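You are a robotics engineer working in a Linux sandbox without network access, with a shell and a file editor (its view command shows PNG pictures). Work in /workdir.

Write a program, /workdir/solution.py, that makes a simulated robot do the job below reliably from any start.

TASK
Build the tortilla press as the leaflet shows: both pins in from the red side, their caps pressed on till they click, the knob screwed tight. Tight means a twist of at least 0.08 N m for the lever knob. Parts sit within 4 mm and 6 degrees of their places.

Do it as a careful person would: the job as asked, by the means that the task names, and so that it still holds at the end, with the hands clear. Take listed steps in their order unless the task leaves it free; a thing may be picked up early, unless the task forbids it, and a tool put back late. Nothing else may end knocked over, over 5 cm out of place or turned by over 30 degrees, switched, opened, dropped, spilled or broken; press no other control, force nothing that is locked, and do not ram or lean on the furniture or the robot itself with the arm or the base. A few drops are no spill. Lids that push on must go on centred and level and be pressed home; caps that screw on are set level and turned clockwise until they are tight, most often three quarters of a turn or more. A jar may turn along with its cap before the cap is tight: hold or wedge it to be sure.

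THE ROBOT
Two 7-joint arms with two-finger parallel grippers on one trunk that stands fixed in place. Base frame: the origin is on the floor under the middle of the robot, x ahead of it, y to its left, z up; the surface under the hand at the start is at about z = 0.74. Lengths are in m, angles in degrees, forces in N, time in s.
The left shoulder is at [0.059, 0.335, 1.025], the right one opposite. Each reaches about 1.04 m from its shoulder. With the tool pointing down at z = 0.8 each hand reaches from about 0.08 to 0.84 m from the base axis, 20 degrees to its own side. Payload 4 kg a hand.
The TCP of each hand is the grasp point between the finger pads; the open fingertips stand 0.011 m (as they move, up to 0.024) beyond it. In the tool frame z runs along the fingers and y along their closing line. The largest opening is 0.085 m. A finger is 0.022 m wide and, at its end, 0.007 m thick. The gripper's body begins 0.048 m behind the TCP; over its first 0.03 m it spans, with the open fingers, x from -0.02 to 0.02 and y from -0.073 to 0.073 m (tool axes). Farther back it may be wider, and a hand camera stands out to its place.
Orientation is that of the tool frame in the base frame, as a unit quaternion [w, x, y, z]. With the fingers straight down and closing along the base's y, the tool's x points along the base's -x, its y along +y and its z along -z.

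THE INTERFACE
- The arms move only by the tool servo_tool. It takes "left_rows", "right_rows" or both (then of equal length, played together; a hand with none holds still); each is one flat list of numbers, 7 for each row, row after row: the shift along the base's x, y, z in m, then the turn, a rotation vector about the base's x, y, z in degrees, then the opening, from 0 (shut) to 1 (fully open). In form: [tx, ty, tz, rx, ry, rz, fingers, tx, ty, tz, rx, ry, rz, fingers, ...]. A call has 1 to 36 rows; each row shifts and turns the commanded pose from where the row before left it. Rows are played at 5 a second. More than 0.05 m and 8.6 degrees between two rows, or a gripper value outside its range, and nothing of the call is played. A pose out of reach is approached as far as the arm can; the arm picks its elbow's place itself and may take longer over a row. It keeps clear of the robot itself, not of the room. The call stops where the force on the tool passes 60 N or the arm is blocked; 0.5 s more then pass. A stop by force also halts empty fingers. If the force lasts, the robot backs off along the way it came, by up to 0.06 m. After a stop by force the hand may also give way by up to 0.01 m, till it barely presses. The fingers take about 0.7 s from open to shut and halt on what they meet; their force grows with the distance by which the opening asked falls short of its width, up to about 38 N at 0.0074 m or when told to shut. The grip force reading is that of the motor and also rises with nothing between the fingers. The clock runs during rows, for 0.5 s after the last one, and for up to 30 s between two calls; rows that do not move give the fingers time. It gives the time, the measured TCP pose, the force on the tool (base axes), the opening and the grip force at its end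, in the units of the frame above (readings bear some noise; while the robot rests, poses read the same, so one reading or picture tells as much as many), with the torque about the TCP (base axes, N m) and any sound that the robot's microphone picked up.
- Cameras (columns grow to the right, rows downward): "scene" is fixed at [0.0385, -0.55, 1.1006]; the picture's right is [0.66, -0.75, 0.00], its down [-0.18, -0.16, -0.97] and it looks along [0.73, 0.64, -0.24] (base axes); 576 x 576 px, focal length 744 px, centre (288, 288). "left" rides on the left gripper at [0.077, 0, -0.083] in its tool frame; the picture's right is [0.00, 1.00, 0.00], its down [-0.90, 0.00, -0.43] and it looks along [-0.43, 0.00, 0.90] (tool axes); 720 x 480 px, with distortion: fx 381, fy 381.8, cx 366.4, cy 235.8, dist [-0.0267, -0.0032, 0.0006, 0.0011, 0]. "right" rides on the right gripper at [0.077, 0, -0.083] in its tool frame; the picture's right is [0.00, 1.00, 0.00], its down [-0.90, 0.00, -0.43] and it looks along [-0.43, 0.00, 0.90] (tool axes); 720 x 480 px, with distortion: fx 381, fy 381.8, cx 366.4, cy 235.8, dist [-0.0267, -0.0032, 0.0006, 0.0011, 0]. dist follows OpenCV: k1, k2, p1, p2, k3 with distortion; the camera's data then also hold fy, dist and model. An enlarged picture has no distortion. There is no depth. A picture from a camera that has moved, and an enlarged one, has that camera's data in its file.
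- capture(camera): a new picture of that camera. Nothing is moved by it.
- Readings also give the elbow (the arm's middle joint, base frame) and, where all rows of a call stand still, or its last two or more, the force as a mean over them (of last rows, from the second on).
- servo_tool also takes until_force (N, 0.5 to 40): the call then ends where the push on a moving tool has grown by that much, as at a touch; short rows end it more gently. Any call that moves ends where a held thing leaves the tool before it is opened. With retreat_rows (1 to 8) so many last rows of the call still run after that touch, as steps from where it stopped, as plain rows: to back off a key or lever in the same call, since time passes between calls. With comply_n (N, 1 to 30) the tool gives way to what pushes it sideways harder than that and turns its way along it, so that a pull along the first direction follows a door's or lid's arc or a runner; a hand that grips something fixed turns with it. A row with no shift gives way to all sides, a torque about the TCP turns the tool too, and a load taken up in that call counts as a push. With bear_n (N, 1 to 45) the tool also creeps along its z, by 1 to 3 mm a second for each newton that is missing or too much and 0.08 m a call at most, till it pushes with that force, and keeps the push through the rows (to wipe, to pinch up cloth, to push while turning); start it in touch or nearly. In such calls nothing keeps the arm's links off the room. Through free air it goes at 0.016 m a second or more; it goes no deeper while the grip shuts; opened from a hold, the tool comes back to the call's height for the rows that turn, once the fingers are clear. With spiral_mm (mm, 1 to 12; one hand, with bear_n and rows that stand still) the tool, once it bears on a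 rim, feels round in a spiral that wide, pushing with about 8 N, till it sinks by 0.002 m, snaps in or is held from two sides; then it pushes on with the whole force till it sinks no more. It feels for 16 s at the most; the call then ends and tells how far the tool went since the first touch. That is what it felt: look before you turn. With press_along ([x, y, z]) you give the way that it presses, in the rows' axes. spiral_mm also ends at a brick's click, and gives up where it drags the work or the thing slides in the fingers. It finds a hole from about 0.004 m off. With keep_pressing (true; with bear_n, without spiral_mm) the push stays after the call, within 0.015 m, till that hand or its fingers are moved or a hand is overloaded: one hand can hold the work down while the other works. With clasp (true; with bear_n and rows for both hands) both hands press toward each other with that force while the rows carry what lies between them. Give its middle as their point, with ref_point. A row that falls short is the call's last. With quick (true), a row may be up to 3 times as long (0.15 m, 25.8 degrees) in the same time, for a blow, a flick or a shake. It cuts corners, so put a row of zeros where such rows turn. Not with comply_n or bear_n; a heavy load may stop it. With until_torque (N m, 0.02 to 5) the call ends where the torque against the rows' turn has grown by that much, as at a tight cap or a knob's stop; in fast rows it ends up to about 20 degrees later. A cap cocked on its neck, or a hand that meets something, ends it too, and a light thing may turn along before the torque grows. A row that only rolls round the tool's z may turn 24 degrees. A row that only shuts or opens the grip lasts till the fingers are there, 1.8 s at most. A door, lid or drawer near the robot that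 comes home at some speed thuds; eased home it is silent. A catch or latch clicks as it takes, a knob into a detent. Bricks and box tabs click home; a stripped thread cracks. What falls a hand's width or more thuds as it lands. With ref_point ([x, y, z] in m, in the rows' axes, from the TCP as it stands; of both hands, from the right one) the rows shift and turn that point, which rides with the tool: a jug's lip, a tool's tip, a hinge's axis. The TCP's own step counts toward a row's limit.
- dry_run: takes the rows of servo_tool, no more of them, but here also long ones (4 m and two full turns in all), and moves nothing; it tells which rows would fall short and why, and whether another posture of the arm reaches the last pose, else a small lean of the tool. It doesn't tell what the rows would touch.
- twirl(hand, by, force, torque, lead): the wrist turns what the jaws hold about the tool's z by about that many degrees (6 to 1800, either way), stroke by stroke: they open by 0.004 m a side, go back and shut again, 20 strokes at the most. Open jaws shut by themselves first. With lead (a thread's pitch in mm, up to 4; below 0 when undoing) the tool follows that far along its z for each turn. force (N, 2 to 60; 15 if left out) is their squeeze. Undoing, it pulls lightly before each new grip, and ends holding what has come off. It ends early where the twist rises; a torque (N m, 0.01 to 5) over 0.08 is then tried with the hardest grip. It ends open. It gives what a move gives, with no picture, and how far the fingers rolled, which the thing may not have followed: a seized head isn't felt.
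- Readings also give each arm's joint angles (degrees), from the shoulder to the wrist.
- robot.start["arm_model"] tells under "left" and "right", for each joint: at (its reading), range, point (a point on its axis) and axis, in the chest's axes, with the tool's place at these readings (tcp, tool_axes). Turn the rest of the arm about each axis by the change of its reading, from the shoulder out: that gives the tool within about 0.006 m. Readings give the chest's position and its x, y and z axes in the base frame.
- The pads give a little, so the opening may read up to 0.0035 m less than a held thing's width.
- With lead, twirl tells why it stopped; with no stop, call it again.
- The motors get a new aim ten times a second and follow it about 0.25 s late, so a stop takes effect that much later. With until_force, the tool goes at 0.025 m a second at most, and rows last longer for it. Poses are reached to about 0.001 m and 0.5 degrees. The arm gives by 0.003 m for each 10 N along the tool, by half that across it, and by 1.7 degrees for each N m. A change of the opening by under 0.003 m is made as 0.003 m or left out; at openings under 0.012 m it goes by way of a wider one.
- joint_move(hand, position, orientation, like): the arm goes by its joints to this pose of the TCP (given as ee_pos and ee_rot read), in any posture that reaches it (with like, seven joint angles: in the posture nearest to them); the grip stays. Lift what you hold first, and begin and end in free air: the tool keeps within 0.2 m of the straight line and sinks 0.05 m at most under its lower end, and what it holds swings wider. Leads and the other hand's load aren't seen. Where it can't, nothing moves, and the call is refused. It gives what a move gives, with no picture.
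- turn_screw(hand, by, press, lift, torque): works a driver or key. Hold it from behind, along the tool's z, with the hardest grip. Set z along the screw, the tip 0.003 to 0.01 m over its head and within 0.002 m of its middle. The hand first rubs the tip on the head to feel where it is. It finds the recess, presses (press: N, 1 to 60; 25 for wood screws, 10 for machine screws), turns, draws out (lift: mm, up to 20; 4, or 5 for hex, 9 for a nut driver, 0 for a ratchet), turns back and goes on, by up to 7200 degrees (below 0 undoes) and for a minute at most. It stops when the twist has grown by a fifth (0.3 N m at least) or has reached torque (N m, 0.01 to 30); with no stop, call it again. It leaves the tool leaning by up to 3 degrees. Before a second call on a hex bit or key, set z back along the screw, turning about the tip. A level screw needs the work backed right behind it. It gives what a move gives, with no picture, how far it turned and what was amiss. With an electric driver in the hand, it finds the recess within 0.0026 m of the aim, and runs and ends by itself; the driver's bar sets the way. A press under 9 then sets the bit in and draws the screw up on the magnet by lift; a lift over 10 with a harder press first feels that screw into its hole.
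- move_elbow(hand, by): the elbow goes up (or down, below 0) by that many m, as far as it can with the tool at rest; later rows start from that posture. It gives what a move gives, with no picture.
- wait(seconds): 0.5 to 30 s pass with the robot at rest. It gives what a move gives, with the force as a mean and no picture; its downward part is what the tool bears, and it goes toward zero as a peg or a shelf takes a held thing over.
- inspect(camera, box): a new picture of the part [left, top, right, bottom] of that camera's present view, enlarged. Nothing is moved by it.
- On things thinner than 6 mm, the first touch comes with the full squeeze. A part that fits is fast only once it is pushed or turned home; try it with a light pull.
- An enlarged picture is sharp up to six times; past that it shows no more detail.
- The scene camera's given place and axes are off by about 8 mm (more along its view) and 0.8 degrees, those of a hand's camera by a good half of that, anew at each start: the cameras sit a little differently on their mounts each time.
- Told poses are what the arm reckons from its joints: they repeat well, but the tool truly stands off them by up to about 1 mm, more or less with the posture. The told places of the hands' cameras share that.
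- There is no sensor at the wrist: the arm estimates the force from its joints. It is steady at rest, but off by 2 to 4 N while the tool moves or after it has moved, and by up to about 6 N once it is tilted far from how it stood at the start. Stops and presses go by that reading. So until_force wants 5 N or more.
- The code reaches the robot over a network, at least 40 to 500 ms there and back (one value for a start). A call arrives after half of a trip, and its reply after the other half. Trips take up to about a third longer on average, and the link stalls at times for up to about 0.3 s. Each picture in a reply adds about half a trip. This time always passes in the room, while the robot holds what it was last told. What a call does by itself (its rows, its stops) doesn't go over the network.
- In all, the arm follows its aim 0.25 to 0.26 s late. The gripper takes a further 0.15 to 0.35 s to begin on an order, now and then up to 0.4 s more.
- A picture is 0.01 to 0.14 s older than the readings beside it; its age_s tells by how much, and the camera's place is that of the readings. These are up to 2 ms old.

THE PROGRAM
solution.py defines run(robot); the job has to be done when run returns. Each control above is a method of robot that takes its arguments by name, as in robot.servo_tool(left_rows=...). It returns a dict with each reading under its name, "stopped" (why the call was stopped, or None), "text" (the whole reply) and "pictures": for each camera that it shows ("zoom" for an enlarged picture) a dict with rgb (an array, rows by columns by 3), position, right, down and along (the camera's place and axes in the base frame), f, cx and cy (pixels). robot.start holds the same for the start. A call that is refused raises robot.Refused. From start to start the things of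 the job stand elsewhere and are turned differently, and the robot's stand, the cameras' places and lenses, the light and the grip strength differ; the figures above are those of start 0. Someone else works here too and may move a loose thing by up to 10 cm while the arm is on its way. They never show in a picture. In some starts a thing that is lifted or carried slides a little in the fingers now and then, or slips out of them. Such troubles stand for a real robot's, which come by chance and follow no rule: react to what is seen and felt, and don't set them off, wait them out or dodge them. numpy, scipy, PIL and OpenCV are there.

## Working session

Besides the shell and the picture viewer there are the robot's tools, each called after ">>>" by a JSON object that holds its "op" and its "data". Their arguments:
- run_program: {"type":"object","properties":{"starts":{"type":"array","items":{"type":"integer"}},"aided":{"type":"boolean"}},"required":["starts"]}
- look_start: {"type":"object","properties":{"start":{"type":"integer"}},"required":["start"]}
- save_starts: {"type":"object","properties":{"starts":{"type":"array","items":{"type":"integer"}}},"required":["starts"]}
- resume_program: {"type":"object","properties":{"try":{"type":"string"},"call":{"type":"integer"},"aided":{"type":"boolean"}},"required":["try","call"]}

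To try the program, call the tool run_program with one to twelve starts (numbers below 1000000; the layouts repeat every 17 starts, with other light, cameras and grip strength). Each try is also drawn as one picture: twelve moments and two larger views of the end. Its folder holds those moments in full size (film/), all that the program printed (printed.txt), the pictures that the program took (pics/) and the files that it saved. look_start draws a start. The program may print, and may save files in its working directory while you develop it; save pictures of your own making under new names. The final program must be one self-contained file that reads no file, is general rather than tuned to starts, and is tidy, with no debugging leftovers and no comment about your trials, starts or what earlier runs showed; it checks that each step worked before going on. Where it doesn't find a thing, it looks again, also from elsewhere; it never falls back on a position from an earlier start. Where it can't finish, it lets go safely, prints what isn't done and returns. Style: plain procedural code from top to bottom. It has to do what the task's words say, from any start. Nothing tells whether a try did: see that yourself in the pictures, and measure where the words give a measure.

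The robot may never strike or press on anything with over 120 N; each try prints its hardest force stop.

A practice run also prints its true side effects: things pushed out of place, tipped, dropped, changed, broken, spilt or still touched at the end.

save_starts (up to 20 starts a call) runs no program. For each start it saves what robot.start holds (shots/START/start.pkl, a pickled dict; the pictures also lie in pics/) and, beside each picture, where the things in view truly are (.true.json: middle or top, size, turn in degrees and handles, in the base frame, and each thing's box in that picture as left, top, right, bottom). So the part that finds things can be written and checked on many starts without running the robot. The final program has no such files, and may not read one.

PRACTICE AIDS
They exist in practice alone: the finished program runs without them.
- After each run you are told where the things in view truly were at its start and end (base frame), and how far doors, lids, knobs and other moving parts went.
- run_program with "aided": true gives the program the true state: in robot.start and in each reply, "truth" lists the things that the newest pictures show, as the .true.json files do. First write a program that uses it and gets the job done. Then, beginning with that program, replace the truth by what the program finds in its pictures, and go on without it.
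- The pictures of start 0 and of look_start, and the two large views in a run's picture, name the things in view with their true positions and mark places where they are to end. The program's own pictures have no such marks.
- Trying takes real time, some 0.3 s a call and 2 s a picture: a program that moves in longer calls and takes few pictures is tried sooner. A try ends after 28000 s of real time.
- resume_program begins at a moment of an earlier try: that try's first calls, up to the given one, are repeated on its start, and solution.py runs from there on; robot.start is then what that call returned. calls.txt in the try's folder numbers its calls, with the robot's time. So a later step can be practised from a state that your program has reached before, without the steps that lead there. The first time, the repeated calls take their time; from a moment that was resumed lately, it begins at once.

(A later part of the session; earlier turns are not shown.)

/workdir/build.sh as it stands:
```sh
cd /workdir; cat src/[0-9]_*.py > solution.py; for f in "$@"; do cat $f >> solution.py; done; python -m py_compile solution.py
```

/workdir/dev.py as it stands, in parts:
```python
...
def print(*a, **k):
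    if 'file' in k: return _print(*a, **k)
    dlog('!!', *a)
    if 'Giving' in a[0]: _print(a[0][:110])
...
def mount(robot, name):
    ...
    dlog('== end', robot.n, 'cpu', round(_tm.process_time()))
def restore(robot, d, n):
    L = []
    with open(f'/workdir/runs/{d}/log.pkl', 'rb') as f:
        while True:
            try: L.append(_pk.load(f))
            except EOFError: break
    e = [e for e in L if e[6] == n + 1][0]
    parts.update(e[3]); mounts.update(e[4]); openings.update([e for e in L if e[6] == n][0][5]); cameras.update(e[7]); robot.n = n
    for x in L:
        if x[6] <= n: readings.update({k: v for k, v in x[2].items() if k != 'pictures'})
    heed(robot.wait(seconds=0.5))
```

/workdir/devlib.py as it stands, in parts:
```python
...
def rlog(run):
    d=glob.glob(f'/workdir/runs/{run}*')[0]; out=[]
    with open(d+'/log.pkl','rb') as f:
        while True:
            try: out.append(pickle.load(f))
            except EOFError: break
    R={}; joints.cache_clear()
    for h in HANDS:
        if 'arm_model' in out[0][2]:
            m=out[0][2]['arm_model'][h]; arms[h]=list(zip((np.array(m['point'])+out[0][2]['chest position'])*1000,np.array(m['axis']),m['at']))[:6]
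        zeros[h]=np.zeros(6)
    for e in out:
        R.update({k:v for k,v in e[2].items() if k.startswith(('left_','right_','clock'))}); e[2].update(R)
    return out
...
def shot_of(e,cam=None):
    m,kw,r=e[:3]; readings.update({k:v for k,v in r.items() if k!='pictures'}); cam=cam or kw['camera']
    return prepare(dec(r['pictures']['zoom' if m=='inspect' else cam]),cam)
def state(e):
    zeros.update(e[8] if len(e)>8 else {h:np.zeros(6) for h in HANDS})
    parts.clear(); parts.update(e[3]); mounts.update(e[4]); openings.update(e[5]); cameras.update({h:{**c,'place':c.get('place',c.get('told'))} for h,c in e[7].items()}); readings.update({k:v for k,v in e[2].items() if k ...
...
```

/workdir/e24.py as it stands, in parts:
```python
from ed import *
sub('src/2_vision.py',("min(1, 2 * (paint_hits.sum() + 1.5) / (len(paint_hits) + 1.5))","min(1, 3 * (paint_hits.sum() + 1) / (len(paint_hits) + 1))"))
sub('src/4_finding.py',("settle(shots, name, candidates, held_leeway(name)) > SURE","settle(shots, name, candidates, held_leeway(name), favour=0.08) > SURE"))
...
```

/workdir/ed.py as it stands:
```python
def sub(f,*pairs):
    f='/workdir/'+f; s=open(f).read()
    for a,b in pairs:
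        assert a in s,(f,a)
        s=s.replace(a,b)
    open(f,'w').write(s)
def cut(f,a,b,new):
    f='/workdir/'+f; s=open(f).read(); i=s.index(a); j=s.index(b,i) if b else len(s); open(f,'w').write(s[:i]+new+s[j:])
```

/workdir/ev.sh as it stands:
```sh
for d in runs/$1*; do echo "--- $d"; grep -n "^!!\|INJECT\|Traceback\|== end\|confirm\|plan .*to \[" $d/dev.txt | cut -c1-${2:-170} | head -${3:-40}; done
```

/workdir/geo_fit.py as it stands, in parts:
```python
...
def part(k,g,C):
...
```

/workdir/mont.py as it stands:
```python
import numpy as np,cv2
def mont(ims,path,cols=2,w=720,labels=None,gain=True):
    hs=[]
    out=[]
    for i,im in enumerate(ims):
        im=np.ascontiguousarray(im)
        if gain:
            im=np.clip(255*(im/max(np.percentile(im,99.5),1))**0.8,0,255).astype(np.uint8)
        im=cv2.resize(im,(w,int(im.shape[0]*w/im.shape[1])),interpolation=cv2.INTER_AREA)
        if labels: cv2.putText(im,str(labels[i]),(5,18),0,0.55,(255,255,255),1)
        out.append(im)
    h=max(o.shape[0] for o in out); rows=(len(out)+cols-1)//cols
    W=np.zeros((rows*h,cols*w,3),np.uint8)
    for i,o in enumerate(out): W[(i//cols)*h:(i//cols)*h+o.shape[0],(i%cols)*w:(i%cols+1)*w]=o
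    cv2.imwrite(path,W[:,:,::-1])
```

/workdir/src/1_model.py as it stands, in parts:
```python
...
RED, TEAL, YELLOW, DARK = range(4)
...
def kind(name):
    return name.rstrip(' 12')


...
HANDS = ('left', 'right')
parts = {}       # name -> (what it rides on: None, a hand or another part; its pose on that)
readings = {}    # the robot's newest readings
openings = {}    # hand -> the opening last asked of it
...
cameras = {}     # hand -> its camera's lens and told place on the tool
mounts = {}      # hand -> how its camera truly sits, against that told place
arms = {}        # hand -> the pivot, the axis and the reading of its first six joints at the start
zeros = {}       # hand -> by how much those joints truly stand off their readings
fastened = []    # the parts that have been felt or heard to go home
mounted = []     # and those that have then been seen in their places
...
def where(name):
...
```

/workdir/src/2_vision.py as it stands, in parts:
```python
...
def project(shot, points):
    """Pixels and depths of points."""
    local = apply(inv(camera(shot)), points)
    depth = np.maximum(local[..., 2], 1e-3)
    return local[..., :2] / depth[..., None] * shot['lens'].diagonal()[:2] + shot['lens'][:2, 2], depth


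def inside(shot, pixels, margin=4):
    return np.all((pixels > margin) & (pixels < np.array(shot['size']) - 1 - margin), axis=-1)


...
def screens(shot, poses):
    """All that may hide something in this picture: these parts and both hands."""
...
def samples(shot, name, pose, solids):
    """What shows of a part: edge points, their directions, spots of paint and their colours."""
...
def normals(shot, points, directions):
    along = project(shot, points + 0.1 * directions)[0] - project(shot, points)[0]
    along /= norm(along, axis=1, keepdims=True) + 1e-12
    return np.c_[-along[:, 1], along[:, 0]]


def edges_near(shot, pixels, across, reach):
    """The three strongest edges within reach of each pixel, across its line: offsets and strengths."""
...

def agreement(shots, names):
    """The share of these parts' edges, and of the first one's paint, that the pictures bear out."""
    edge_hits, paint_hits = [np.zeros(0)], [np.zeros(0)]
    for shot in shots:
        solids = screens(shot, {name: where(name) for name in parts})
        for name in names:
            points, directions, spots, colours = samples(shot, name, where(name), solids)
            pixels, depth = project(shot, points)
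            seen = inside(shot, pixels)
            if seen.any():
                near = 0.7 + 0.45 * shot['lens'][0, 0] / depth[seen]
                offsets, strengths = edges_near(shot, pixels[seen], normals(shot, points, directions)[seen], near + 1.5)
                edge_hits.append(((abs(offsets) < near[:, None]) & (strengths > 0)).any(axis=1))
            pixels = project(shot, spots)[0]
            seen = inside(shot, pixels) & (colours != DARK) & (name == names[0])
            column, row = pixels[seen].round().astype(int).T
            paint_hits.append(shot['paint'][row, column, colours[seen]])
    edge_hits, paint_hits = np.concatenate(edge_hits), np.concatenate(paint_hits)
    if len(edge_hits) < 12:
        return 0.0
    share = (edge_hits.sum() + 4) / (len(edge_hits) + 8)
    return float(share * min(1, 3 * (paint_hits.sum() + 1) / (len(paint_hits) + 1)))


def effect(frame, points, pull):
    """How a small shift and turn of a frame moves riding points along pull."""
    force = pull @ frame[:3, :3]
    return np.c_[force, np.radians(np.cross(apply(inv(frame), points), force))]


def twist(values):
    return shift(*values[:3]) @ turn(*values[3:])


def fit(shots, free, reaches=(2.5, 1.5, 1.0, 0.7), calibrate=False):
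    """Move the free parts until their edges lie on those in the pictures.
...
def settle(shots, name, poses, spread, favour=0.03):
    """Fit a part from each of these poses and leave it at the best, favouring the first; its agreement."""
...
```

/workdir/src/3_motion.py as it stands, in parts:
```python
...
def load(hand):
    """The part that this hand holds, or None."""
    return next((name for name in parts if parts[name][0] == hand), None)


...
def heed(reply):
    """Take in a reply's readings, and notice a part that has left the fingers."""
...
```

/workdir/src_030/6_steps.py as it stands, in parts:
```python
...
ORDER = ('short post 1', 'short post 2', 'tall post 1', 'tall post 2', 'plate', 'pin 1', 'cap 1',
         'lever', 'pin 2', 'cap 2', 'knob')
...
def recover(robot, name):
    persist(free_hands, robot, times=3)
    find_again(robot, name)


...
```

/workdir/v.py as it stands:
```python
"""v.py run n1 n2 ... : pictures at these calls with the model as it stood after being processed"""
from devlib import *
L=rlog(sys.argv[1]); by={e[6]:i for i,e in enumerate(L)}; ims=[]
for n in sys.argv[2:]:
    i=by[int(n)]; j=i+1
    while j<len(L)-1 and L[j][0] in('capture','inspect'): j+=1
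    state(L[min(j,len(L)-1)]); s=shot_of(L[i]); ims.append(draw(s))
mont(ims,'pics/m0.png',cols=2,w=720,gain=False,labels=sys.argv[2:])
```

View /workdir/pics/m0.png

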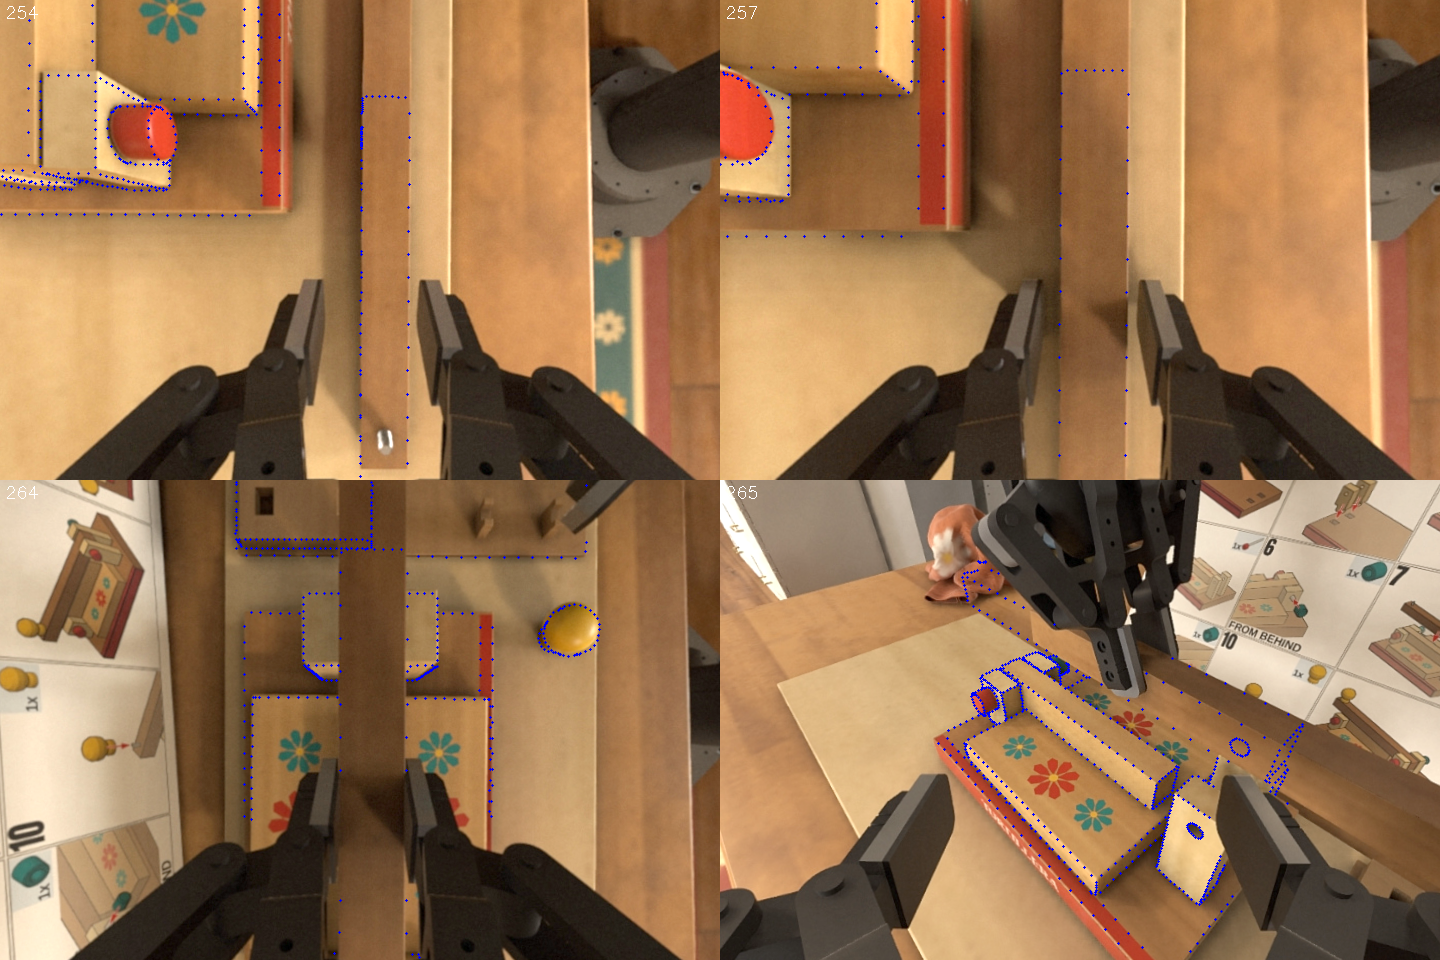

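```bash
cd /workdir && python - <<'E'
from ed import *
cut('src/2_vision.py','def agreement(','def effect(','''def agreement(shots, names):
    """The share of these parts' edges that the pictures bear out.

    It counts for less where the first part's paint is missing, or the few edges that fix the place along a long part.
    """
    edge_hits, crosswise, paint_hits = [np.zeros(0)], [np.zeros(0)], [np.zeros(0)]
    for shot in shots:
        solids = screens(shot, {name: where(name) for name in parts})
        for name in names:
            points, directions, spots, colours = samples(shot, name, where(name), solids)
            pixels, depth = project(shot, points)
            seen = inside(shot, pixels)
            if seen.any():
                near, across = 0.7 + 0.45 * shot['lens'][0, 0] / depth[seen], normals(shot, points, directions)[seen]
                offsets, strengths = edges_near(shot, pixels[seen], across, near + 1.5)
                edge_hits.append(((abs(offsets) < near[:, None]) & (strengths > 0)).any(axis=1))
                crosswise.append((across @ np.linalg.eigh(across.T @ across)[1][:, 0]) ** 2)
            pixels = project(shot, spots)[0]
            seen = inside(shot, pixels) & (colours != DARK) & (name == names[0])
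            column, row = pixels[seen].round().astype(int).T
            paint_hits.append(shot['paint'][row, column, colours[seen]])
    edge_hits, crosswise, paint_hits = map(np.concatenate, (edge_hits, crosswise, paint_hits))
    if len(edge_hits) < 12:
        return 0.0
    share = (edge_hits.sum() + 4) / (len(edge_hits) + 8)
    ends = (edge_hits @ crosswise + 1) / (crosswise.sum() + 1)
    paint = (paint_hits.sum() + 1) / (len(paint_hits) + 1)
    LAST[:] = share, ends, crosswise.sum()
    return float(share * min(1, 0.4 + 1.3 * ends) * min(1, 3 * paint))


LAST = [0, 0, 0]


''')
E
cat > t_e.py <<'E'
from devlib import *
import collections
S=collections.defaultdict(list)
for r in sys.argv[1:]:
    L=rlog(r); by={e[6]:i for i,e in enumerate(L)}
    n=None; want=[]
    for l in open(f'runs/{r}/dev.txt'):
        w=l.split()
        if l.startswith('  [') : n=int(w[0].strip('[]'))
        if l.startswith('    settle') and n and w[1] not in('base','holder') and n>34:
            k=2 if w[1] in('plate','lever','knob') else 3 if w[1] in('pin','cap') else 4
            if float(w[k])>0.62 and (n,' '.join(w[1:k])) not in [x[:2] for x in want]: want.append((n,' '.join(w[1:k]),float(w[k])))
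    for n,name,sc in want:
        i=by[n]
        if L[i][0] not in('capture','inspect') or i+1>=len(L): continue
        es=[L[i]]+([L[i-1]] if L[i-1][0] in('capture','inspect') and L[i-1][1]['camera']!=L[i][1]['camera'] else [])
        state(L[i+1]); shots=[shot_of(e) for e in es[::-1]]
        settle(shots,name,[where(name)],[1,1,1,.5,.5,.5]); agreement(shots,[name])
        if LAST[0]>0.62: S[kind(name)].append((round(LAST[1],2),round(LAST[0],2),round(LAST[2]),r[-2:],n))
for k,v in S.items(): print(k,len(v),[tuple(map(lambda x: x if isinstance(x,str) else float(x),o)) for o in sorted(v)[:5]])
E
(python t_e.py $(ls runs | grep '^029' | grep -v 48) > a.txt 2>&1 & python t_e.py $(ls runs | grep '^025') > b.txt 2>&1; wait); cat a.txt b.txt | cut -c1-230
```

```text
short post 110 [(0.81, 0.9, 21.0, '50', 48.0), (0.84, 0.9, 26.0, '47', 52.0), (0.86, 0.9, 20.0, '46', 51.0), (0.86, 0.91, 21.0, '53', 73.0), (0.87, 0.91, 23.0, '46', 48.0)]
tall post 116 [(0.92, 0.92, 46.0, '51', 119.0), (0.93, 0.94, 42.0, '46', 106.0), (0.93, 0.95, 51.0, '53', 120.0), (0.94, 0.94, 50.0, '49', 121.0), (0.94, 0.95, 50.0, '52', 119.0)]
plate 78 [(0.69, 0.84, 38.0, '53', 161.0), (0.78, 0.86, 39.0, '50', 131.0), (0.78, 0.88, 40.0, '44', 175.0), (0.79, 0.87, 40.0, '44', 130.0), (0.79, 0.88, 40.0, '49', 146.0)]
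pin 110 [(0.68, 0.72, 51.0, '46', 184.0), (0.69, 0.78, 31.0, '45', 311.0), (0.69, 0.82, 30.0, '51', 282.0), (0.71, 0.74, 30.0, '49', 173.0), (0.71, 0.76, 28.0, '44', 204.0)]
cap 110 [(0.59, 0.71, 26.0, '49', 206.0), (0.63, 0.74, 17.0, '43', 358.0), (0.63, 0.74, 17.0, '54', 370.0), (0.66, 0.77, 27.0, '53', 327.0), (0.66, 0.79, 24.0, '50', 385.0)]
lever 105 [(0.13, 0.88, 7.0, '50', 254.0), (0.25, 0.75, 7.0, '50', 257.0), (0.81, 0.85, 49.0, '51', 271.0), (0.81, 0.86, 52.0, '53', 280.0), (0.82, 0.74, 25.0, '53', 35.0)]
knob 59 [(0.88, 0.83, 43.0, '49', 35.0), (0.89, 0.84, 43.0, '53', 35.0), (0.89, 0.9, 26.0, '45', 406.0), (0.9, 0.77, 20.0, '43', 380.0), (0.9, 0.91, 33.0, '45', 431.0)]
short post 121 [(0.65, 0.83, 26.0, '41', 72.0), (0.71, 0.87, 27.0, '41', 48.0), (0.83, 0.79, 11.0, '40', 39.0), (0.84, 0.9, 25.0, '35', 48.0), (0.86, 0.88, 27.0, '41', 69.0)]
tall post 124 [(0.71, 0.88, 30.0, '33', 128.0), (0.84, 0.91, 39.0, '33', 144.0), (0.89, 0.9, 54.0, '33', 151.0), (0.91, 0.9, 93.0, '33', 168.0), (0.93, 0.93, 55.0, '32', 116.0)]
plate 77 [(0.55, 0.68, 108.0, '36', 142.0), (0.66, 0.72, 61.0, '41', 148.0), (0.67, 0.85, 45.0, '37', 124.0), (0.77, 0.81, 130.0, '41', 152.0), (0.77, 0.88, 39.0, '38', 134.0)]
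pin 136 [(0.47, 0.7, 21.0, '35', 493.0), (0.47, 0.7, 21.0, '35', 509.0), (0.57, 0.72, 28.0, '41', 296.0), (0.62, 0.81, 35.0, '36', 288.0), (0.63, 0.73, 32.0, '40', 274.0)]
cap 129 [(0.63, 0.71, 17.0, '37', 437.0), (0.65, 0.76, 28.0, '32', 189.0), (0.66, 0.69, 17.0, '38', 360.0), (0.66, 0.7, 34.0, '39', 413.0), (0.66, 0.78, 25.0, '40', 308.0)]
lever 109 [(0.47, 0.73, 49.0, '41', 285.0), (0.57, 0.73, 50.0, '36', 265.0), (0.73, 0.75, 29.0, '41', 441.0), (0.77, 0.85, 44.0, '39', 349.0), (0.83, 0.92, 25.0, '36', 272.0)]
knob 60 [(0.72, 0.64, 50.0, '36', 391.0), (0.78, 0.83, 42.0, '38', 35.0), (0.79, 0.79, 21.0, '41', 375.0), (0.81, 0.86, 36.0, '41', 423.0), (0.84, 0.82, 26.0, '31', 395.0)]
```

```bash
cd /workdir && python - <<'E'
from ed import *
sub('src/2_vision.py',("    LAST[:] = share, ends, crosswise.sum()\n",""),("LAST = [0, 0, 0]\n\n\n",""))
E
sh build.sh dev.py; awk 'length>120{print FILENAME":"FNR": "length}' src/*.py
```

```text
(no output)
```

>>> {"op": "run_program", "data": {"starts": [48,50,35,33]}}

```text
start 48: the program ran to its end; ended at 1212 s after 469 calls; force stops 0; side effects: none; picture: runs/031_start48/film.png
truly, at the start (base frame, m): press base middle [0.71, 0.07, 0.761], turned -90.0 degrees; short press post middle [0.78, -0.13, 0.785], turned -90.0 degrees; short press post middle [0.725, -0.13, 0.785], turned -90.0 degrees; tall press post middle [0.78, -0.21, 0.8], turned -90.0 degrees; tall press post middle [0.725, -0.21, 0.8], turned -90.0 degrees; press plate middle [0.725, 0.326, 0.772], turned -90.0 degrees; press lever middle [0.59, 0.282, 0.766], turned -90.0 degrees; hinge pin middle [0.61, -0.121, 0.77], turned -90.0 degrees; hinge pin middle [0.61, -0.176, 0.77], turned -90.0 degrees; pin cap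 middle [0.649, -0.241, 0.768], turned -90.0 degrees; pin cap middle [0.584, -0.241, 0.768], turned -90.0 degrees; lever knob middle [0.58, -0.045, 0.766], turned -90.0 degrees; press kit board middle [0.68, 0.07, 0.744], turned -90.0 degrees; parts holder middle [0.68, -0.18, 0.76], turned -90.0 degrees
truly, at the end (base frame, m): press base middle [0.71, 0.07, 0.761], turned -90.0 degrees; short press post middle [0.731, 0.168, 0.789], turned -90.0 degrees; short press post middle [0.689, 0.168, 0.789], turned -91.0 degrees; tall press post middle [0.731, -0.028, 0.804], turned -91.0 degrees; tall press post middle [0.689, -0.028, 0.804], turned -91.0 degrees; press plate middle [0.71, 0.09, 0.798], turned -90.0 degrees; press lever middle [0.712, 0.086, 0.84], turned -90.0 degrees; hinge pin middle [0.709, 0.167, 0.807], turned -90.0 degrees; hinge pin middle [0.71, -0.028, 0.833], turned -90.0 degrees; pin cap middle [0.75, -0.028, 0.833], turned -90.0 degrees; pin cap middle [0.749, 0.167, 0.807], turned -90.0 degrees; lever knob middle [0.712, 0.201, 0.864], turned -92.0 degrees

start 50: the program ran to its end; ended at 1070 s after 443 calls; force stops 0; side effects: none; picture: runs/031_start50/film.png
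truly, at the start (base frame, m): press base middle [0.719, 0.059, 0.761], turned -92.0 degrees; short press post middle [0.783, -0.143, 0.785], turned -92.0 degrees; short press post middle [0.728, -0.141, 0.785], turned -92.0 degrees; tall press post middle [0.78, -0.223, 0.8], turned -92.0 degrees; tall press post middle [0.725, -0.221, 0.8], turned -92.0 degrees; press plate middle [0.741, 0.315, 0.772], turned -92.0 degrees; press lever middle [0.605, 0.274, 0.766], turned -92.0 degrees; hinge pin middle [0.613, -0.129, 0.77], turned -92.0 degrees; hinge pin middle [0.612, -0.184, 0.77], turned -92.0 degrees; pin cap middle [0.648, -0.25, 0.768], turned -92.0 degrees; pin cap middle [0.583, -0.248, 0.768], turned -92.0 degrees; lever knob middle [0.585, -0.052, 0.766], turned -92.0 degrees; parts holder middle [0.681, -0.19, 0.76], turned -92.0 degrees; press kit board middle [0.689, 0.06, 0.744], turned -92.0 degrees
truly, at the end (base frame, m): press base middle [0.719, 0.059, 0.761], turned -92.0 degrees; short press post middle [0.743, 0.156, 0.789], turned -92.0 degrees; short press post middle [0.701, 0.158, 0.789], turned -92.0 degrees; tall press post middle [0.737, -0.04, 0.804], turned -92.0 degrees; tall press post middle [0.695, -0.039, 0.804], turned -92.0 degrees; press plate middle [0.72, 0.08, 0.798], turned -92.0 degrees; press lever middle [0.72, 0.075, 0.84], turned -92.0 degrees; hinge pin middle [0.722, 0.157, 0.807], turned -93.0 degrees; hinge pin middle [0.715, -0.039, 0.833], turned -92.0 degrees; pin cap middle [0.755, -0.04, 0.833], turned -92.0 degrees; pin cap middle [0.762, 0.155, 0.807], turned -93.0 degrees; lever knob middle [0.724, 0.19, 0.864], turned -83.0 degrees

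start 35: the program ran to its end; ended at 1033 s after 455 calls; force stops 0; side effects: none; picture: runs/031_start35/film.png
truly, at the start (base frame, m): press base middle [0.71, 0.07, 0.761], turned -90.0 degrees; short press post middle [0.78, -0.13, 0.785], turned -90.0 degrees; short press post middle [0.725, -0.13, 0.785], turned -90.0 degrees; tall press post middle [0.78, -0.21, 0.8], turned -90.0 degrees; tall press post middle [0.725, -0.21, 0.8], turned -90.0 degrees; press plate middle [0.725, 0.326, 0.772], turned -90.0 degrees; press lever middle [0.59, 0.282, 0.766], turned -90.0 degrees; hinge pin middle [0.61, -0.121, 0.77], turned -90.0 degrees; hinge pin middle [0.61, -0.176, 0.77], turned -90.0 degrees; pin cap middle [0.649, -0.241, 0.768], turned -90.0 degrees; pin cap middle [0.584, -0.241, 0.768], turned -90.0 degrees; lever knob middle [0.58, -0.045, 0.766], turned -90.0 degrees; parts holder middle [0.68, -0.18, 0.76], turned -90.0 degrees; press kit board middle [0.68, 0.07, 0.744], turned -90.0 degrees
truly, at the end (base frame, m): press base middle [0.71, 0.07, 0.761], turned -90.0 degrees; short press post middle [0.731, 0.168, 0.789], turned -90.0 degrees; short press post middle [0.689, 0.168, 0.789], turned -90.0 degrees; tall press post middle [0.731, -0.028, 0.804], turned -90.0 degrees; tall press post middle [0.689, -0.028, 0.804], turned -90.0 degrees; press plate middle [0.71, 0.091, 0.798], turned -90.0 degrees; press lever middle [0.71, 0.085, 0.84], turned -90.0 degrees; hinge pin middle [0.709, 0.167, 0.807], turned -90.0 degrees; hinge pin middle [0.71, -0.028, 0.833], turned -90.0 degrees; pin cap middle [0.75, -0.028, 0.833], turned -90.0 degrees; pin cap middle [0.749, 0.167, 0.807], turned -90.0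 degrees; lever knob middle [0.71, 0.2, 0.864], turned -90.0 degrees

start 33: the program ran to its end; ended at 1095 s after 467 calls; force stops 0; side effects: none; picture: runs/031_start33/film.png
truly, at the start (base frame, m): press base middle [0.719, 0.059, 0.761], turned -92.0 degrees; short press post middle [0.783, -0.143, 0.785], turned -92.0 degrees; short press post middle [0.728, -0.141, 0.785], turned -92.0 degrees; tall press post middle [0.78, -0.223, 0.8], turned -92.0 degrees; tall press post middle [0.725, -0.221, 0.8], turned -92.0 degrees; press plate middle [0.741, 0.315, 0.772], turned -92.0 degrees; press lever middle [0.605, 0.274, 0.766], turned -92.0 degrees; hinge pin middle [0.613, -0.129, 0.77], turned -92.0 degrees; hinge pin middle [0.612, -0.184, 0.77], turned -92.0 degrees; pin cap middle [0.648, -0.25, 0.768], turned -92.0 degrees; pin cap middle [0.583, -0.248, 0.768], turned -92.0 degrees; lever knob middle [0.585, -0.052, 0.766], turned -92.0 degrees; parts holder middle [0.681, -0.19, 0.76], turned -92.0 degrees; press kit board middle [0.689, 0.06, 0.744], turned -92.0 degrees
truly, at the end (base frame, m): press base middle [0.719, 0.059, 0.761], turned -92.0 degrees; short press post middle [0.742, 0.156, 0.789], turned -92.0 degrees; short press post middle [0.701, 0.158, 0.789], turned -93.0 degrees; tall press post middle [0.737, -0.04, 0.804], turned -92.0 degrees; tall press post middle [0.695, -0.039, 0.804], turned -92.0 degrees; press plate middle [0.72, 0.081, 0.798], turned -92.0 degrees; press lever middle [0.72, 0.075, 0.84], turned -92.0 degrees; hinge pin middle [0.721, 0.157, 0.807], turned -92.0 degrees; hinge pin middle [0.716, -0.039, 0.833], turned -91.0 degrees; pin cap middle [0.756, -0.04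, 0.833], turned -91.0 degrees; pin cap middle [0.761, 0.156, 0.807], turned -92.0 degrees; lever knob middle [0.724, 0.19, 0.864], turned -82.0 degrees
```

```bash
cd /workdir && sh ev.sh 031 150 12; grep -h calibrated runs/031*/dev.txt | cut -c1-260
```

```text
--- runs/031_start33
762:== end 466 cpu 60
--- runs/031_start35
729:== end 455 cpu 58
--- runs/031_start48
759:== end 469 cpu 64
--- runs/031_start50
715:== end 443 cpu 60
    calibrated [719.3, 59.4, 774.0, 0.0, 0.0, -1.9] {'left': ([1.3, -5.6, 0.3, -0.1, -0.1, 0.3], [-0.01, -0.07, -0.1, 0.03, -0.07, 0.02]), 'right': ([-1.7, 1.8, -1.6, -0.3, -0.3, -0.1], [0.02, -0.01, 0.03, -0.01, 0.01, -0.01])}
    calibrated [710.7, 70.8, 774.0, 0.0, -0.0, -0.0] {'left': ([3.5, -1.0, 10.6, -0.4, 0.4, -0.3], [-0.03, -0.01, -0.04, -0.0, 0.0, 0.01]), 'right': ([2.1, -1.2, 5.5, -0.2, 0.5, 0.2], [0.05, 0.1, -0.01, 0.02, -0.07, -0.06])}
    calibrated [710.7, 69.8, 774.0, 0.0, 0.0, -0.2] {'left': ([-7.4, 2.4, -2.6, 0.2, 0.2, 0.0], [0.09, -0.07, 0.03, 0.01, -0.04, -0.03]), 'right': ([-1.5, 0.9, 7.5, -0.1, -0.2, -0.2], [0.03, 0.15, -0.24, -0.05, 0.23, 0.18])}
    calibrated [719.6, 58.4, 774.0, 0.0, 0.0, -1.9] {'left': ([-3.2, -0.8, -10.6, 0.0, 0.2, -0.2], [0.02, -0.08, -0.01, -0.02, -0.01, -0.05]), 'right': ([0.4, 3.5, -2.9, 0.4, -0.1, -0.2], [-0.04, -0.04, -0.0, -0.0, 0.02, -0.04])}
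```

```bash
cd /workdir && python - <<'E'
from ed import *
cut('dev.py','def restore(',None,'''def _log(d):
    L = []
    with open(f'/workdir/runs/{d}/log.pkl', 'rb') as f:
        while True:
            try: L.append(_pk.load(f))
            except EOFError: return L
def restore(robot, d, n, cal=None, ahead=1):
    L = _log(d); C = _log(cal) if cal else L
    e = [e for e in L if e[6] == n + ahead][0]; c = C[60]
    for h in HANDS:
        m = L[0][2]['arm_model'][h]; arms[h] = list(zip((np.array(m['point']) + L[0][2]['chest position']) * 1000, np.array(m['axis']), m['at']))[:6]
    parts.update(e[3]); mounts.update(c[4]); zeros.update(c[8]); openings.update([e for e in L if e[6] == n][0][5]); cameras.update(c[7]); robot.n = n
    for x in L:
        if x[6] <= n: readings.update({k: v for k, v in x[2].items() if k != 'pictures'})
    heed(robot.wait(seconds=0.5))
''')
E
cat > rs.py <<'E'
RESUME = 1
def resumed(robot):
    if robot.start['right_grip_width'] < 0.005:
        restore(robot, '030_start48', 166, '031_start48'); k = 5
        recover(robot, 'pin 1')
    else:
        restore(robot, '029_start50', 253, '031_start50'); k = 7
    mounted[:] = ORDER[:k]; fastened[:] = ORDER[:k]
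    mount(robot, ORDER[k])
E
sh build.sh dev.py rs.py
```

```text
(no output)
```

>>> {"op": "resume_program", "data": {"try": "030_start48", "call": 166}}

```text
start 48: the program ran to its end; ended at 527 s after 67 calls; force stops 0; side effects: none; picture: runs/032_start48/film.png
truly, at the start (base frame, m): press base middle [0.71, 0.07, 0.761], turned -90.0 degrees; short press post middle [0.78, -0.13, 0.785], turned -90.0 degrees; short press post middle [0.725, -0.13, 0.785], turned -90.0 degrees; tall press post middle [0.78, -0.21, 0.8], turned -90.0 degrees; tall press post middle [0.725, -0.21, 0.8], turned -90.0 degrees; press plate middle [0.725, 0.326, 0.772], turned -90.0 degrees; press lever middle [0.59, 0.282, 0.766], turned -90.0 degrees; hinge pin middle [0.61, -0.121, 0.77], turned -90.0 degrees; hinge pin middle [0.61, -0.176, 0.77], turned -90.0 degrees; pin cap middle [0.649, -0.241, 0.768], turned -90.0 degrees; pin cap middle [0.584, -0.241, 0.768], turned -90.0 degrees; lever knob middle [0.58, -0.045, 0.766], turned -90.0 degrees; press kit board middle [0.68, 0.07, 0.744], turned -90.0 degrees; parts holder middle [0.68, -0.18, 0.76], turned -90.0 degrees
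truly, at the end (base frame, m): press base middle [0.71, 0.07, 0.761], turned -90.0 degrees; short press post middle [0.732, 0.168, 0.79], turned -90.0 degrees; short press post middle [0.689, 0.168, 0.789], turned -90.0 degrees; tall press post middle [0.731, -0.028, 0.804], turned -89.0 degrees; tall press post middle [0.689, -0.028, 0.804], turned -89.0 degrees; press plate middle [0.711, 0.091, 0.798], turned -91.0 degrees; press lever middle [0.59, 0.282, 0.766], turned -90.0 degrees; hinge pin middle [0.708, 0.168, 0.808], turned 89.0 degrees; hinge pin middle [0.61, -0.175, 0.77], turned -90.0 degrees; pin cap middle [0.649, -0.238, 0.768], turned -90.0 degrees; pin cap middle [0.584, -0.24, 0.768], turned -90.0 degrees; lever knob middle [0.58, -0.045, 0.766], turned -90.0 degrees; press kit board middle [0.68, 0.07, 0.744], turned -90.0 degrees; parts holder middle [0.68, -0.179, 0.76], turned -90.0 degrees; press leaflet middle [0.955, -0.05, 0.873], turned -86.0 degrees
```

>>> {"op": "resume_program", "data": {"try": "029_start50", "call": 253}}

```text
start 50: the program ran to its end; ended at 1426 s after 265 calls; force stops 0; side effects: none; picture: runs/033_start50/film.png
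truly, at the start (base frame, m): press base middle [0.719, 0.059, 0.761], turned -92.0 degrees; short press post middle [0.783, -0.143, 0.785], turned -92.0 degrees; short press post middle [0.728, -0.141, 0.785], turned -92.0 degrees; tall press post middle [0.78, -0.223, 0.8], turned -92.0 degrees; tall press post middle [0.725, -0.221, 0.8], turned -92.0 degrees; press plate middle [0.741, 0.315, 0.772], turned -92.0 degrees; press lever middle [0.605, 0.274, 0.766], turned -92.0 degrees; hinge pin middle [0.613, -0.129, 0.77], turned -92.0 degrees; hinge pin middle [0.612, -0.184, 0.77], turned -92.0 degrees; pin cap middle [0.648, -0.25, 0.768], turned -92.0 degrees; pin cap middle [0.583, -0.248, 0.768], turned -92.0 degrees; lever knob middle [0.585, -0.052, 0.766], turned -92.0 degrees; parts holder middle [0.681, -0.19, 0.76], turned -92.0 degrees; press kit board middle [0.689, 0.06, 0.744], turned -92.0 degrees
truly, at the end (base frame, m): press base middle [0.719, 0.059, 0.761], turned -92.0 degrees; short press post middle [0.743, 0.157, 0.789], turned -91.0 degrees; short press post middle [0.701, 0.158, 0.789], turned -91.0 degrees; tall press post middle [0.737, -0.039, 0.804], turned -91.0 degrees; tall press post middle [0.695, -0.038, 0.804], turned -91.0 degrees; press plate middle [0.72, 0.081, 0.798], turned -92.0 degrees; press lever middle [0.628, 0.031, 0.807], turned 160.0 degrees; hinge pin middle [0.722, 0.157, 0.807], turned -91.0 degrees; hinge pin middle [0.612, -0.184, 0.77], turned -92.0 degrees; pin cap middle [0.648, -0.25, 0.768], turned -92.0 degrees; pin cap middle [0.762, 0.157, 0.807], turned -91.0 degrees; lever knob middle [0.585, -0.052, 0.766], turned -92.0 degrees; press kit board middle [0.689, 0.06, 0.744], turned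 -92.0 degrees; parts holder middle [0.681, -0.19, 0.76], turned -92.0 degrees; press leaflet middle [0.955, -0.031, 0.873], turned -88.0 degrees
rouble(f'the {name} is not found again')
<run_path>.Trouble: the lever is not found again
```

```bash
cd /workdir && for d in runs/032* runs/033*; do echo $d; grep "^!!\|confirm\|plan\|is_done\|== end\|Error" $d/dev.txt | cut -c1-170; done
```

```text
runs/032_start48
    confirm pin 1 True at [568.7, -17.1, 760.3, -12.6, 73.4, -26.8] zaxis [ 0.95 -0.1   0.28]
    plan pin 1 left 20 pick [549.2, -15.1, 778.5] z [ 0.28 -0.03 -0.96] to PLACE z [-0. -0. -1.]
    is_done pin 1 True
== end 233 cpu 19
runs/033_start50
    plan lever left 22 pick [604.6, 232.0, 778.1] z [-0.01 -0.42 -0.91] to PLACE z [-0.01 -0.42 -0.91]
!! Starting afresh, as the lever is not where it was.
    confirm lever True at [609.1, 174.8, 759.5, -123.4, 1.9, 128.7] zaxis [-1.    0.04  0.04]
    is_done lever False
    plan lever right 24 pick [599.3, 213.6, 780.1] z [-0.02  0.51 -0.86] to [612.0, 95.7, 878.4, 84.9, -35.2, -35.2] z [ 0.61 -0.61 -0.5 ]
    is_done lever False
    plan lever left 22 pick [600.9, 74.2, 833.3] z [ 0.56  0.66 -0.5 ] to PLACE z [-0.01 -0.5  -0.87]
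!! Starting afresh, as the lever is not where it was.
    confirm lever True at [655.9, 244.0, 759.1, 83.9, -58.4, 83.9] zaxis [ 0.35 -0.94  0.  ]
    is_done lever False
    plan lever right 24 pick [649.3, 228.8, 779.1] z [ 0.47  0.17 -0.87] to [617.2, 83.0, 878.4, 69.3, -69.3, -69.3] z [ 0.    0.87 -0.5 ]
    is_done lever False
    plan lever left 22 pick [594.1, 83.0, 833.9] z [ 0.87 -0.   -0.5 ] to PLACE z [-0.02 -0.5  -0.87]
!! Starting afresh, as the lever is not where it was.
!! Trying again, as the lever is not found again.
== end 514 cpu 1444
```

```bash
cd /workdir && grep -v "^  \[.*s [lr] .*q\[\|settle base\|settle holder" runs/033_start50/dev.txt | cut -c1-140 | sed -n 1,78p
```

```text
  [254] wait 
== mount lever after call 254
    plan lever left 22 pick [604.6, 232.0, 778.1] z [-0.01 -0.42 -0.91] to PLACE z [-0.01 -0.42 -0.91]
  [255] 499s l [604.2, 232.6, 827.8] F[0.8, 1.3, -2.5] w33.9
  [256] capture left
    settle lever 0.48 at [599.9, 271.9, 747.8, 0.0, -0.0, -2.0]
!! Starting afresh, as the lever is not where it was.
  [257] 502s l [604.2, 232.8, 858.1] F[1.5, 1.5, -0.8] w33.9
  [258] 503s r [603.7, -76.9, 934.5] F[1.8, 0.7, 0.3] w85.2
  [259] 505s r [604.0, -77.1, 999.6] F[1.7, 2.2, 1.4] w85.2
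  [261] 511s r [419.9, -499.2, 999.6] F[1.1, 1.1, 1.9] w85.2
  [262] 514s l [604.2, 232.5, 999.9] F[0.3, 0.7, -1.4] w85.2
  [264] 521s l [520.4, 273.3, 954.1] F[0.6, 0.2, 0.3] w85.2
  [265] capture left
  [266] 523s l [519.4, 273.9, 999.0] F[0.9, 1.3, 0.3] w85.2
  [268] 532s l [548.0, 430.0, 886.3] F[1.7, 1.5, -1.8] w85.2
  [269] capture left
  [270] 534s l [548.2, 429.5, 999.7] F[-0.3, 1.4, -0.9] w85.2
  [272] 541s l [420.2, 499.2, 999.0] F[-0.9, 1.4, -0.5] w85.2
  [273] 542s r [419.9, -499.2, 999.6] F[1.3, 1.6, 1.8] w85.2
  [275] 549s r [491.9, 136.2, 867.8] F[1.4, 0.9, 2.7] w85.2
  [276] capture right
    settle lever 0.36 at [719.9, 75.3, 821.8, 0.5, 6.1, -0.6]
    hunt lever 60 0 0 cpu 12
    hunt lever 60 12 6 cpu 20
    settle lever 0.42 at [585.6, 332.1, 887.1, 66.0, -86.8, -54.8]
    hunt lever 60 25 8 cpu 28
    settle lever 0.32 at [605.7, 195.0, 799.6, -10.4, 161.6, -3.2]
    hunt lever 180 0 5 cpu 76
    settle lever 0.7 at [584.9, 175.7, 760.8, 129.3, -2.2, 123.2]
  [277] 581s r [492.1, 135.9, 999.9] F[0.7, 1.2, 2.1] w85.2
  [279] 587s r [420.2, -499.1, 1000.0] F[1.4, 1.2, 1.6] w85.2
  [281] inspect left
  [282] 594s l [516.6, 173.5, 999.6] F[0.6, 0.8, -0.1] w85.2
  [284] 604s l [545.2, 331.8, 878.4] F[0.3, 1.8, -0.2] w85.2
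  [285] capture left
  [286] 606s l [544.9, 331.1, 1000.1] F[1.3, 1.3, -1.7] w85.2
  [288] 612s l [419.9, 499.3, 999.3] F[1.9, 0.9, -1.0] w85.2
  [289] 614s r [420.3, -499.3, 999.7] F[0.8, 0.6, 1.1] w85.2
  [291] 621s r [488.5, 37.9, 859.4] F[1.2, 1.1, 3.2] w85.2
  [292] inspect right
    settle lever 0.73 at [585.2, 176.0, 760.1, 128.6, -2.2, 123.7]
    hunt lever 18 0 6 cpu 83
    settle lever 0.76 at [609.1, 174.8, 759.5, -123.4, 1.9, 128.7]
    settle lever 0.69 at [609.0, 175.1, 759.8, -126.0, 2.4, 126.4]
    confirm lever True at [609.1, 174.8, 759.5, -123.4, 1.9, 128.7] zaxis [-1.    0.04  0.04]
    is_done lever False
    plan lever right 24 pick [599.3, 213.6, 780.1] z [-0.02  0.51 -0.86] to [612.0, 95.7, 878.4, 84.9, -35.2, -35.2] z [ 0.61 -0.61 -0.5 ]
  [293] 634s r [488.1, 37.9, 999.4] F[1.7, 1.0, 1.2] w36.0
  [295] 643s r [600.9, 213.5, 829.4] F[1.5, 1.2, -0.3] w36.0
  [296] capture right
    settle lever 0.7 at [608.2, 175.6, 759.6, -123.4, 1.8, 128.7]
  [297] 644s r [598.6, 214.4, 817.8] F[2.2, 1.4, 0.4] w36.0
  [298] 647s r [597.8, 214.6, 778.7] F[2.0, 1.6, 1.6] w36.0
    feel left 1.0
  [299] capture right
    settle lever 0.74 at [608.1, 175.2, 759.6, -123.4, 1.9, 128.7]
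  [300] 648s r [597.7, 213.5, 778.9] F[1.9, 1.6, 1.3] w36.0
  [301] 650s r [597.5, 213.9, 779.3] F[1.6, 1.7, 1.5] w21.9
  [302] 652s r [597.9, 214.3, 803.3] F[1.0, 0.8, -1.3] w21.9
  [303] 654s r [587.3, 203.3, 997.6] F[0.8, 0.7, -1.8] w21.9
  REFUSED joint_move it found no way there; nothing moved
  [306] 660s r [547.0, 128.9, 999.1] F[1.7, 2.1, -1.2] w21.9
  [309] capture right
    settle lever 0.76 inhand [-0.7, -2.6, 0.1, 0.1, 0.0, 2.0]
  [310] 668s r [588.4, 100.9, 858.7] F[-0.9, 0.1, 0.5] w21.9
  [311] 669s r [588.2, 101.3, 841.8] F[-0.1, 0.2, 1.1] w21.9
    feel left 0.6
  [312] 670s r [588.2, 101.5, 841.9] F[-0.6, 0.4, 1.7] w34.5
  [313] 672s r [588.4, 102.0, 887.0] F[-0.5, 0.2, 0.7] w33.9
  [314] capture right
    settle lever 0.93 at [615.4, 91.2, 877.3, 86.0, -31.5, -31.6]
    is_done lever False
    plan lever left 22 pick [600.9, 74.2, 833.3] z [ 0.56  0.66 -0.5 ] to PLACE z [-0.01 -0.5  -0.87]
  [315] 676s r [542.7, 63.9, 1099.4] F[-0.3, 0.2, 1.2] w33.9
  [317] 684s r [420.0, -499.4, 999.1] F[0.3, 1.0, 1.0] w34.5
  [318] 686s l [419.5, 499.4, 1088.9] F[-0.4, 2.1, -0.2] w33.9
  [320] 694s l [601.0, 75.4, 882.5] F[-0.1, 1.9, 0.8] w33.9
```

```bash
cd /workdir && python - <<'E'
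from ed import *
sub('devlib.py',("""        if 'arm_model' in out[0][2]:
            m=out[0][2]['arm_model'][h]; arms[h]=list(zip((np.array(m['point'])+out[0][2]['chest position'])*1000,np.array(m['axis']),m['at']))[:6]""",
"""        s0=out[0][2] if 'arm_model' in out[0][2] else pickle.load(open('/workdir/shots/0/start.pkl','rb'))
        m=s0['arm_model'][h]; arms[h]=list(zip((np.array(m['point'])+s0['chest position'])*1000,np.array(m['axis']),m['at']))[:6]"""))
E
grep -n "capture\|inspect" runs/033_start50/dev.txt | sed -n 12,15p; python v.py 033_start50 265 281 285 292 314 321
```

```text
101:  [321] capture left
110:  [328] capture left
114:  [332] capture left
121:  [339] capture right
```

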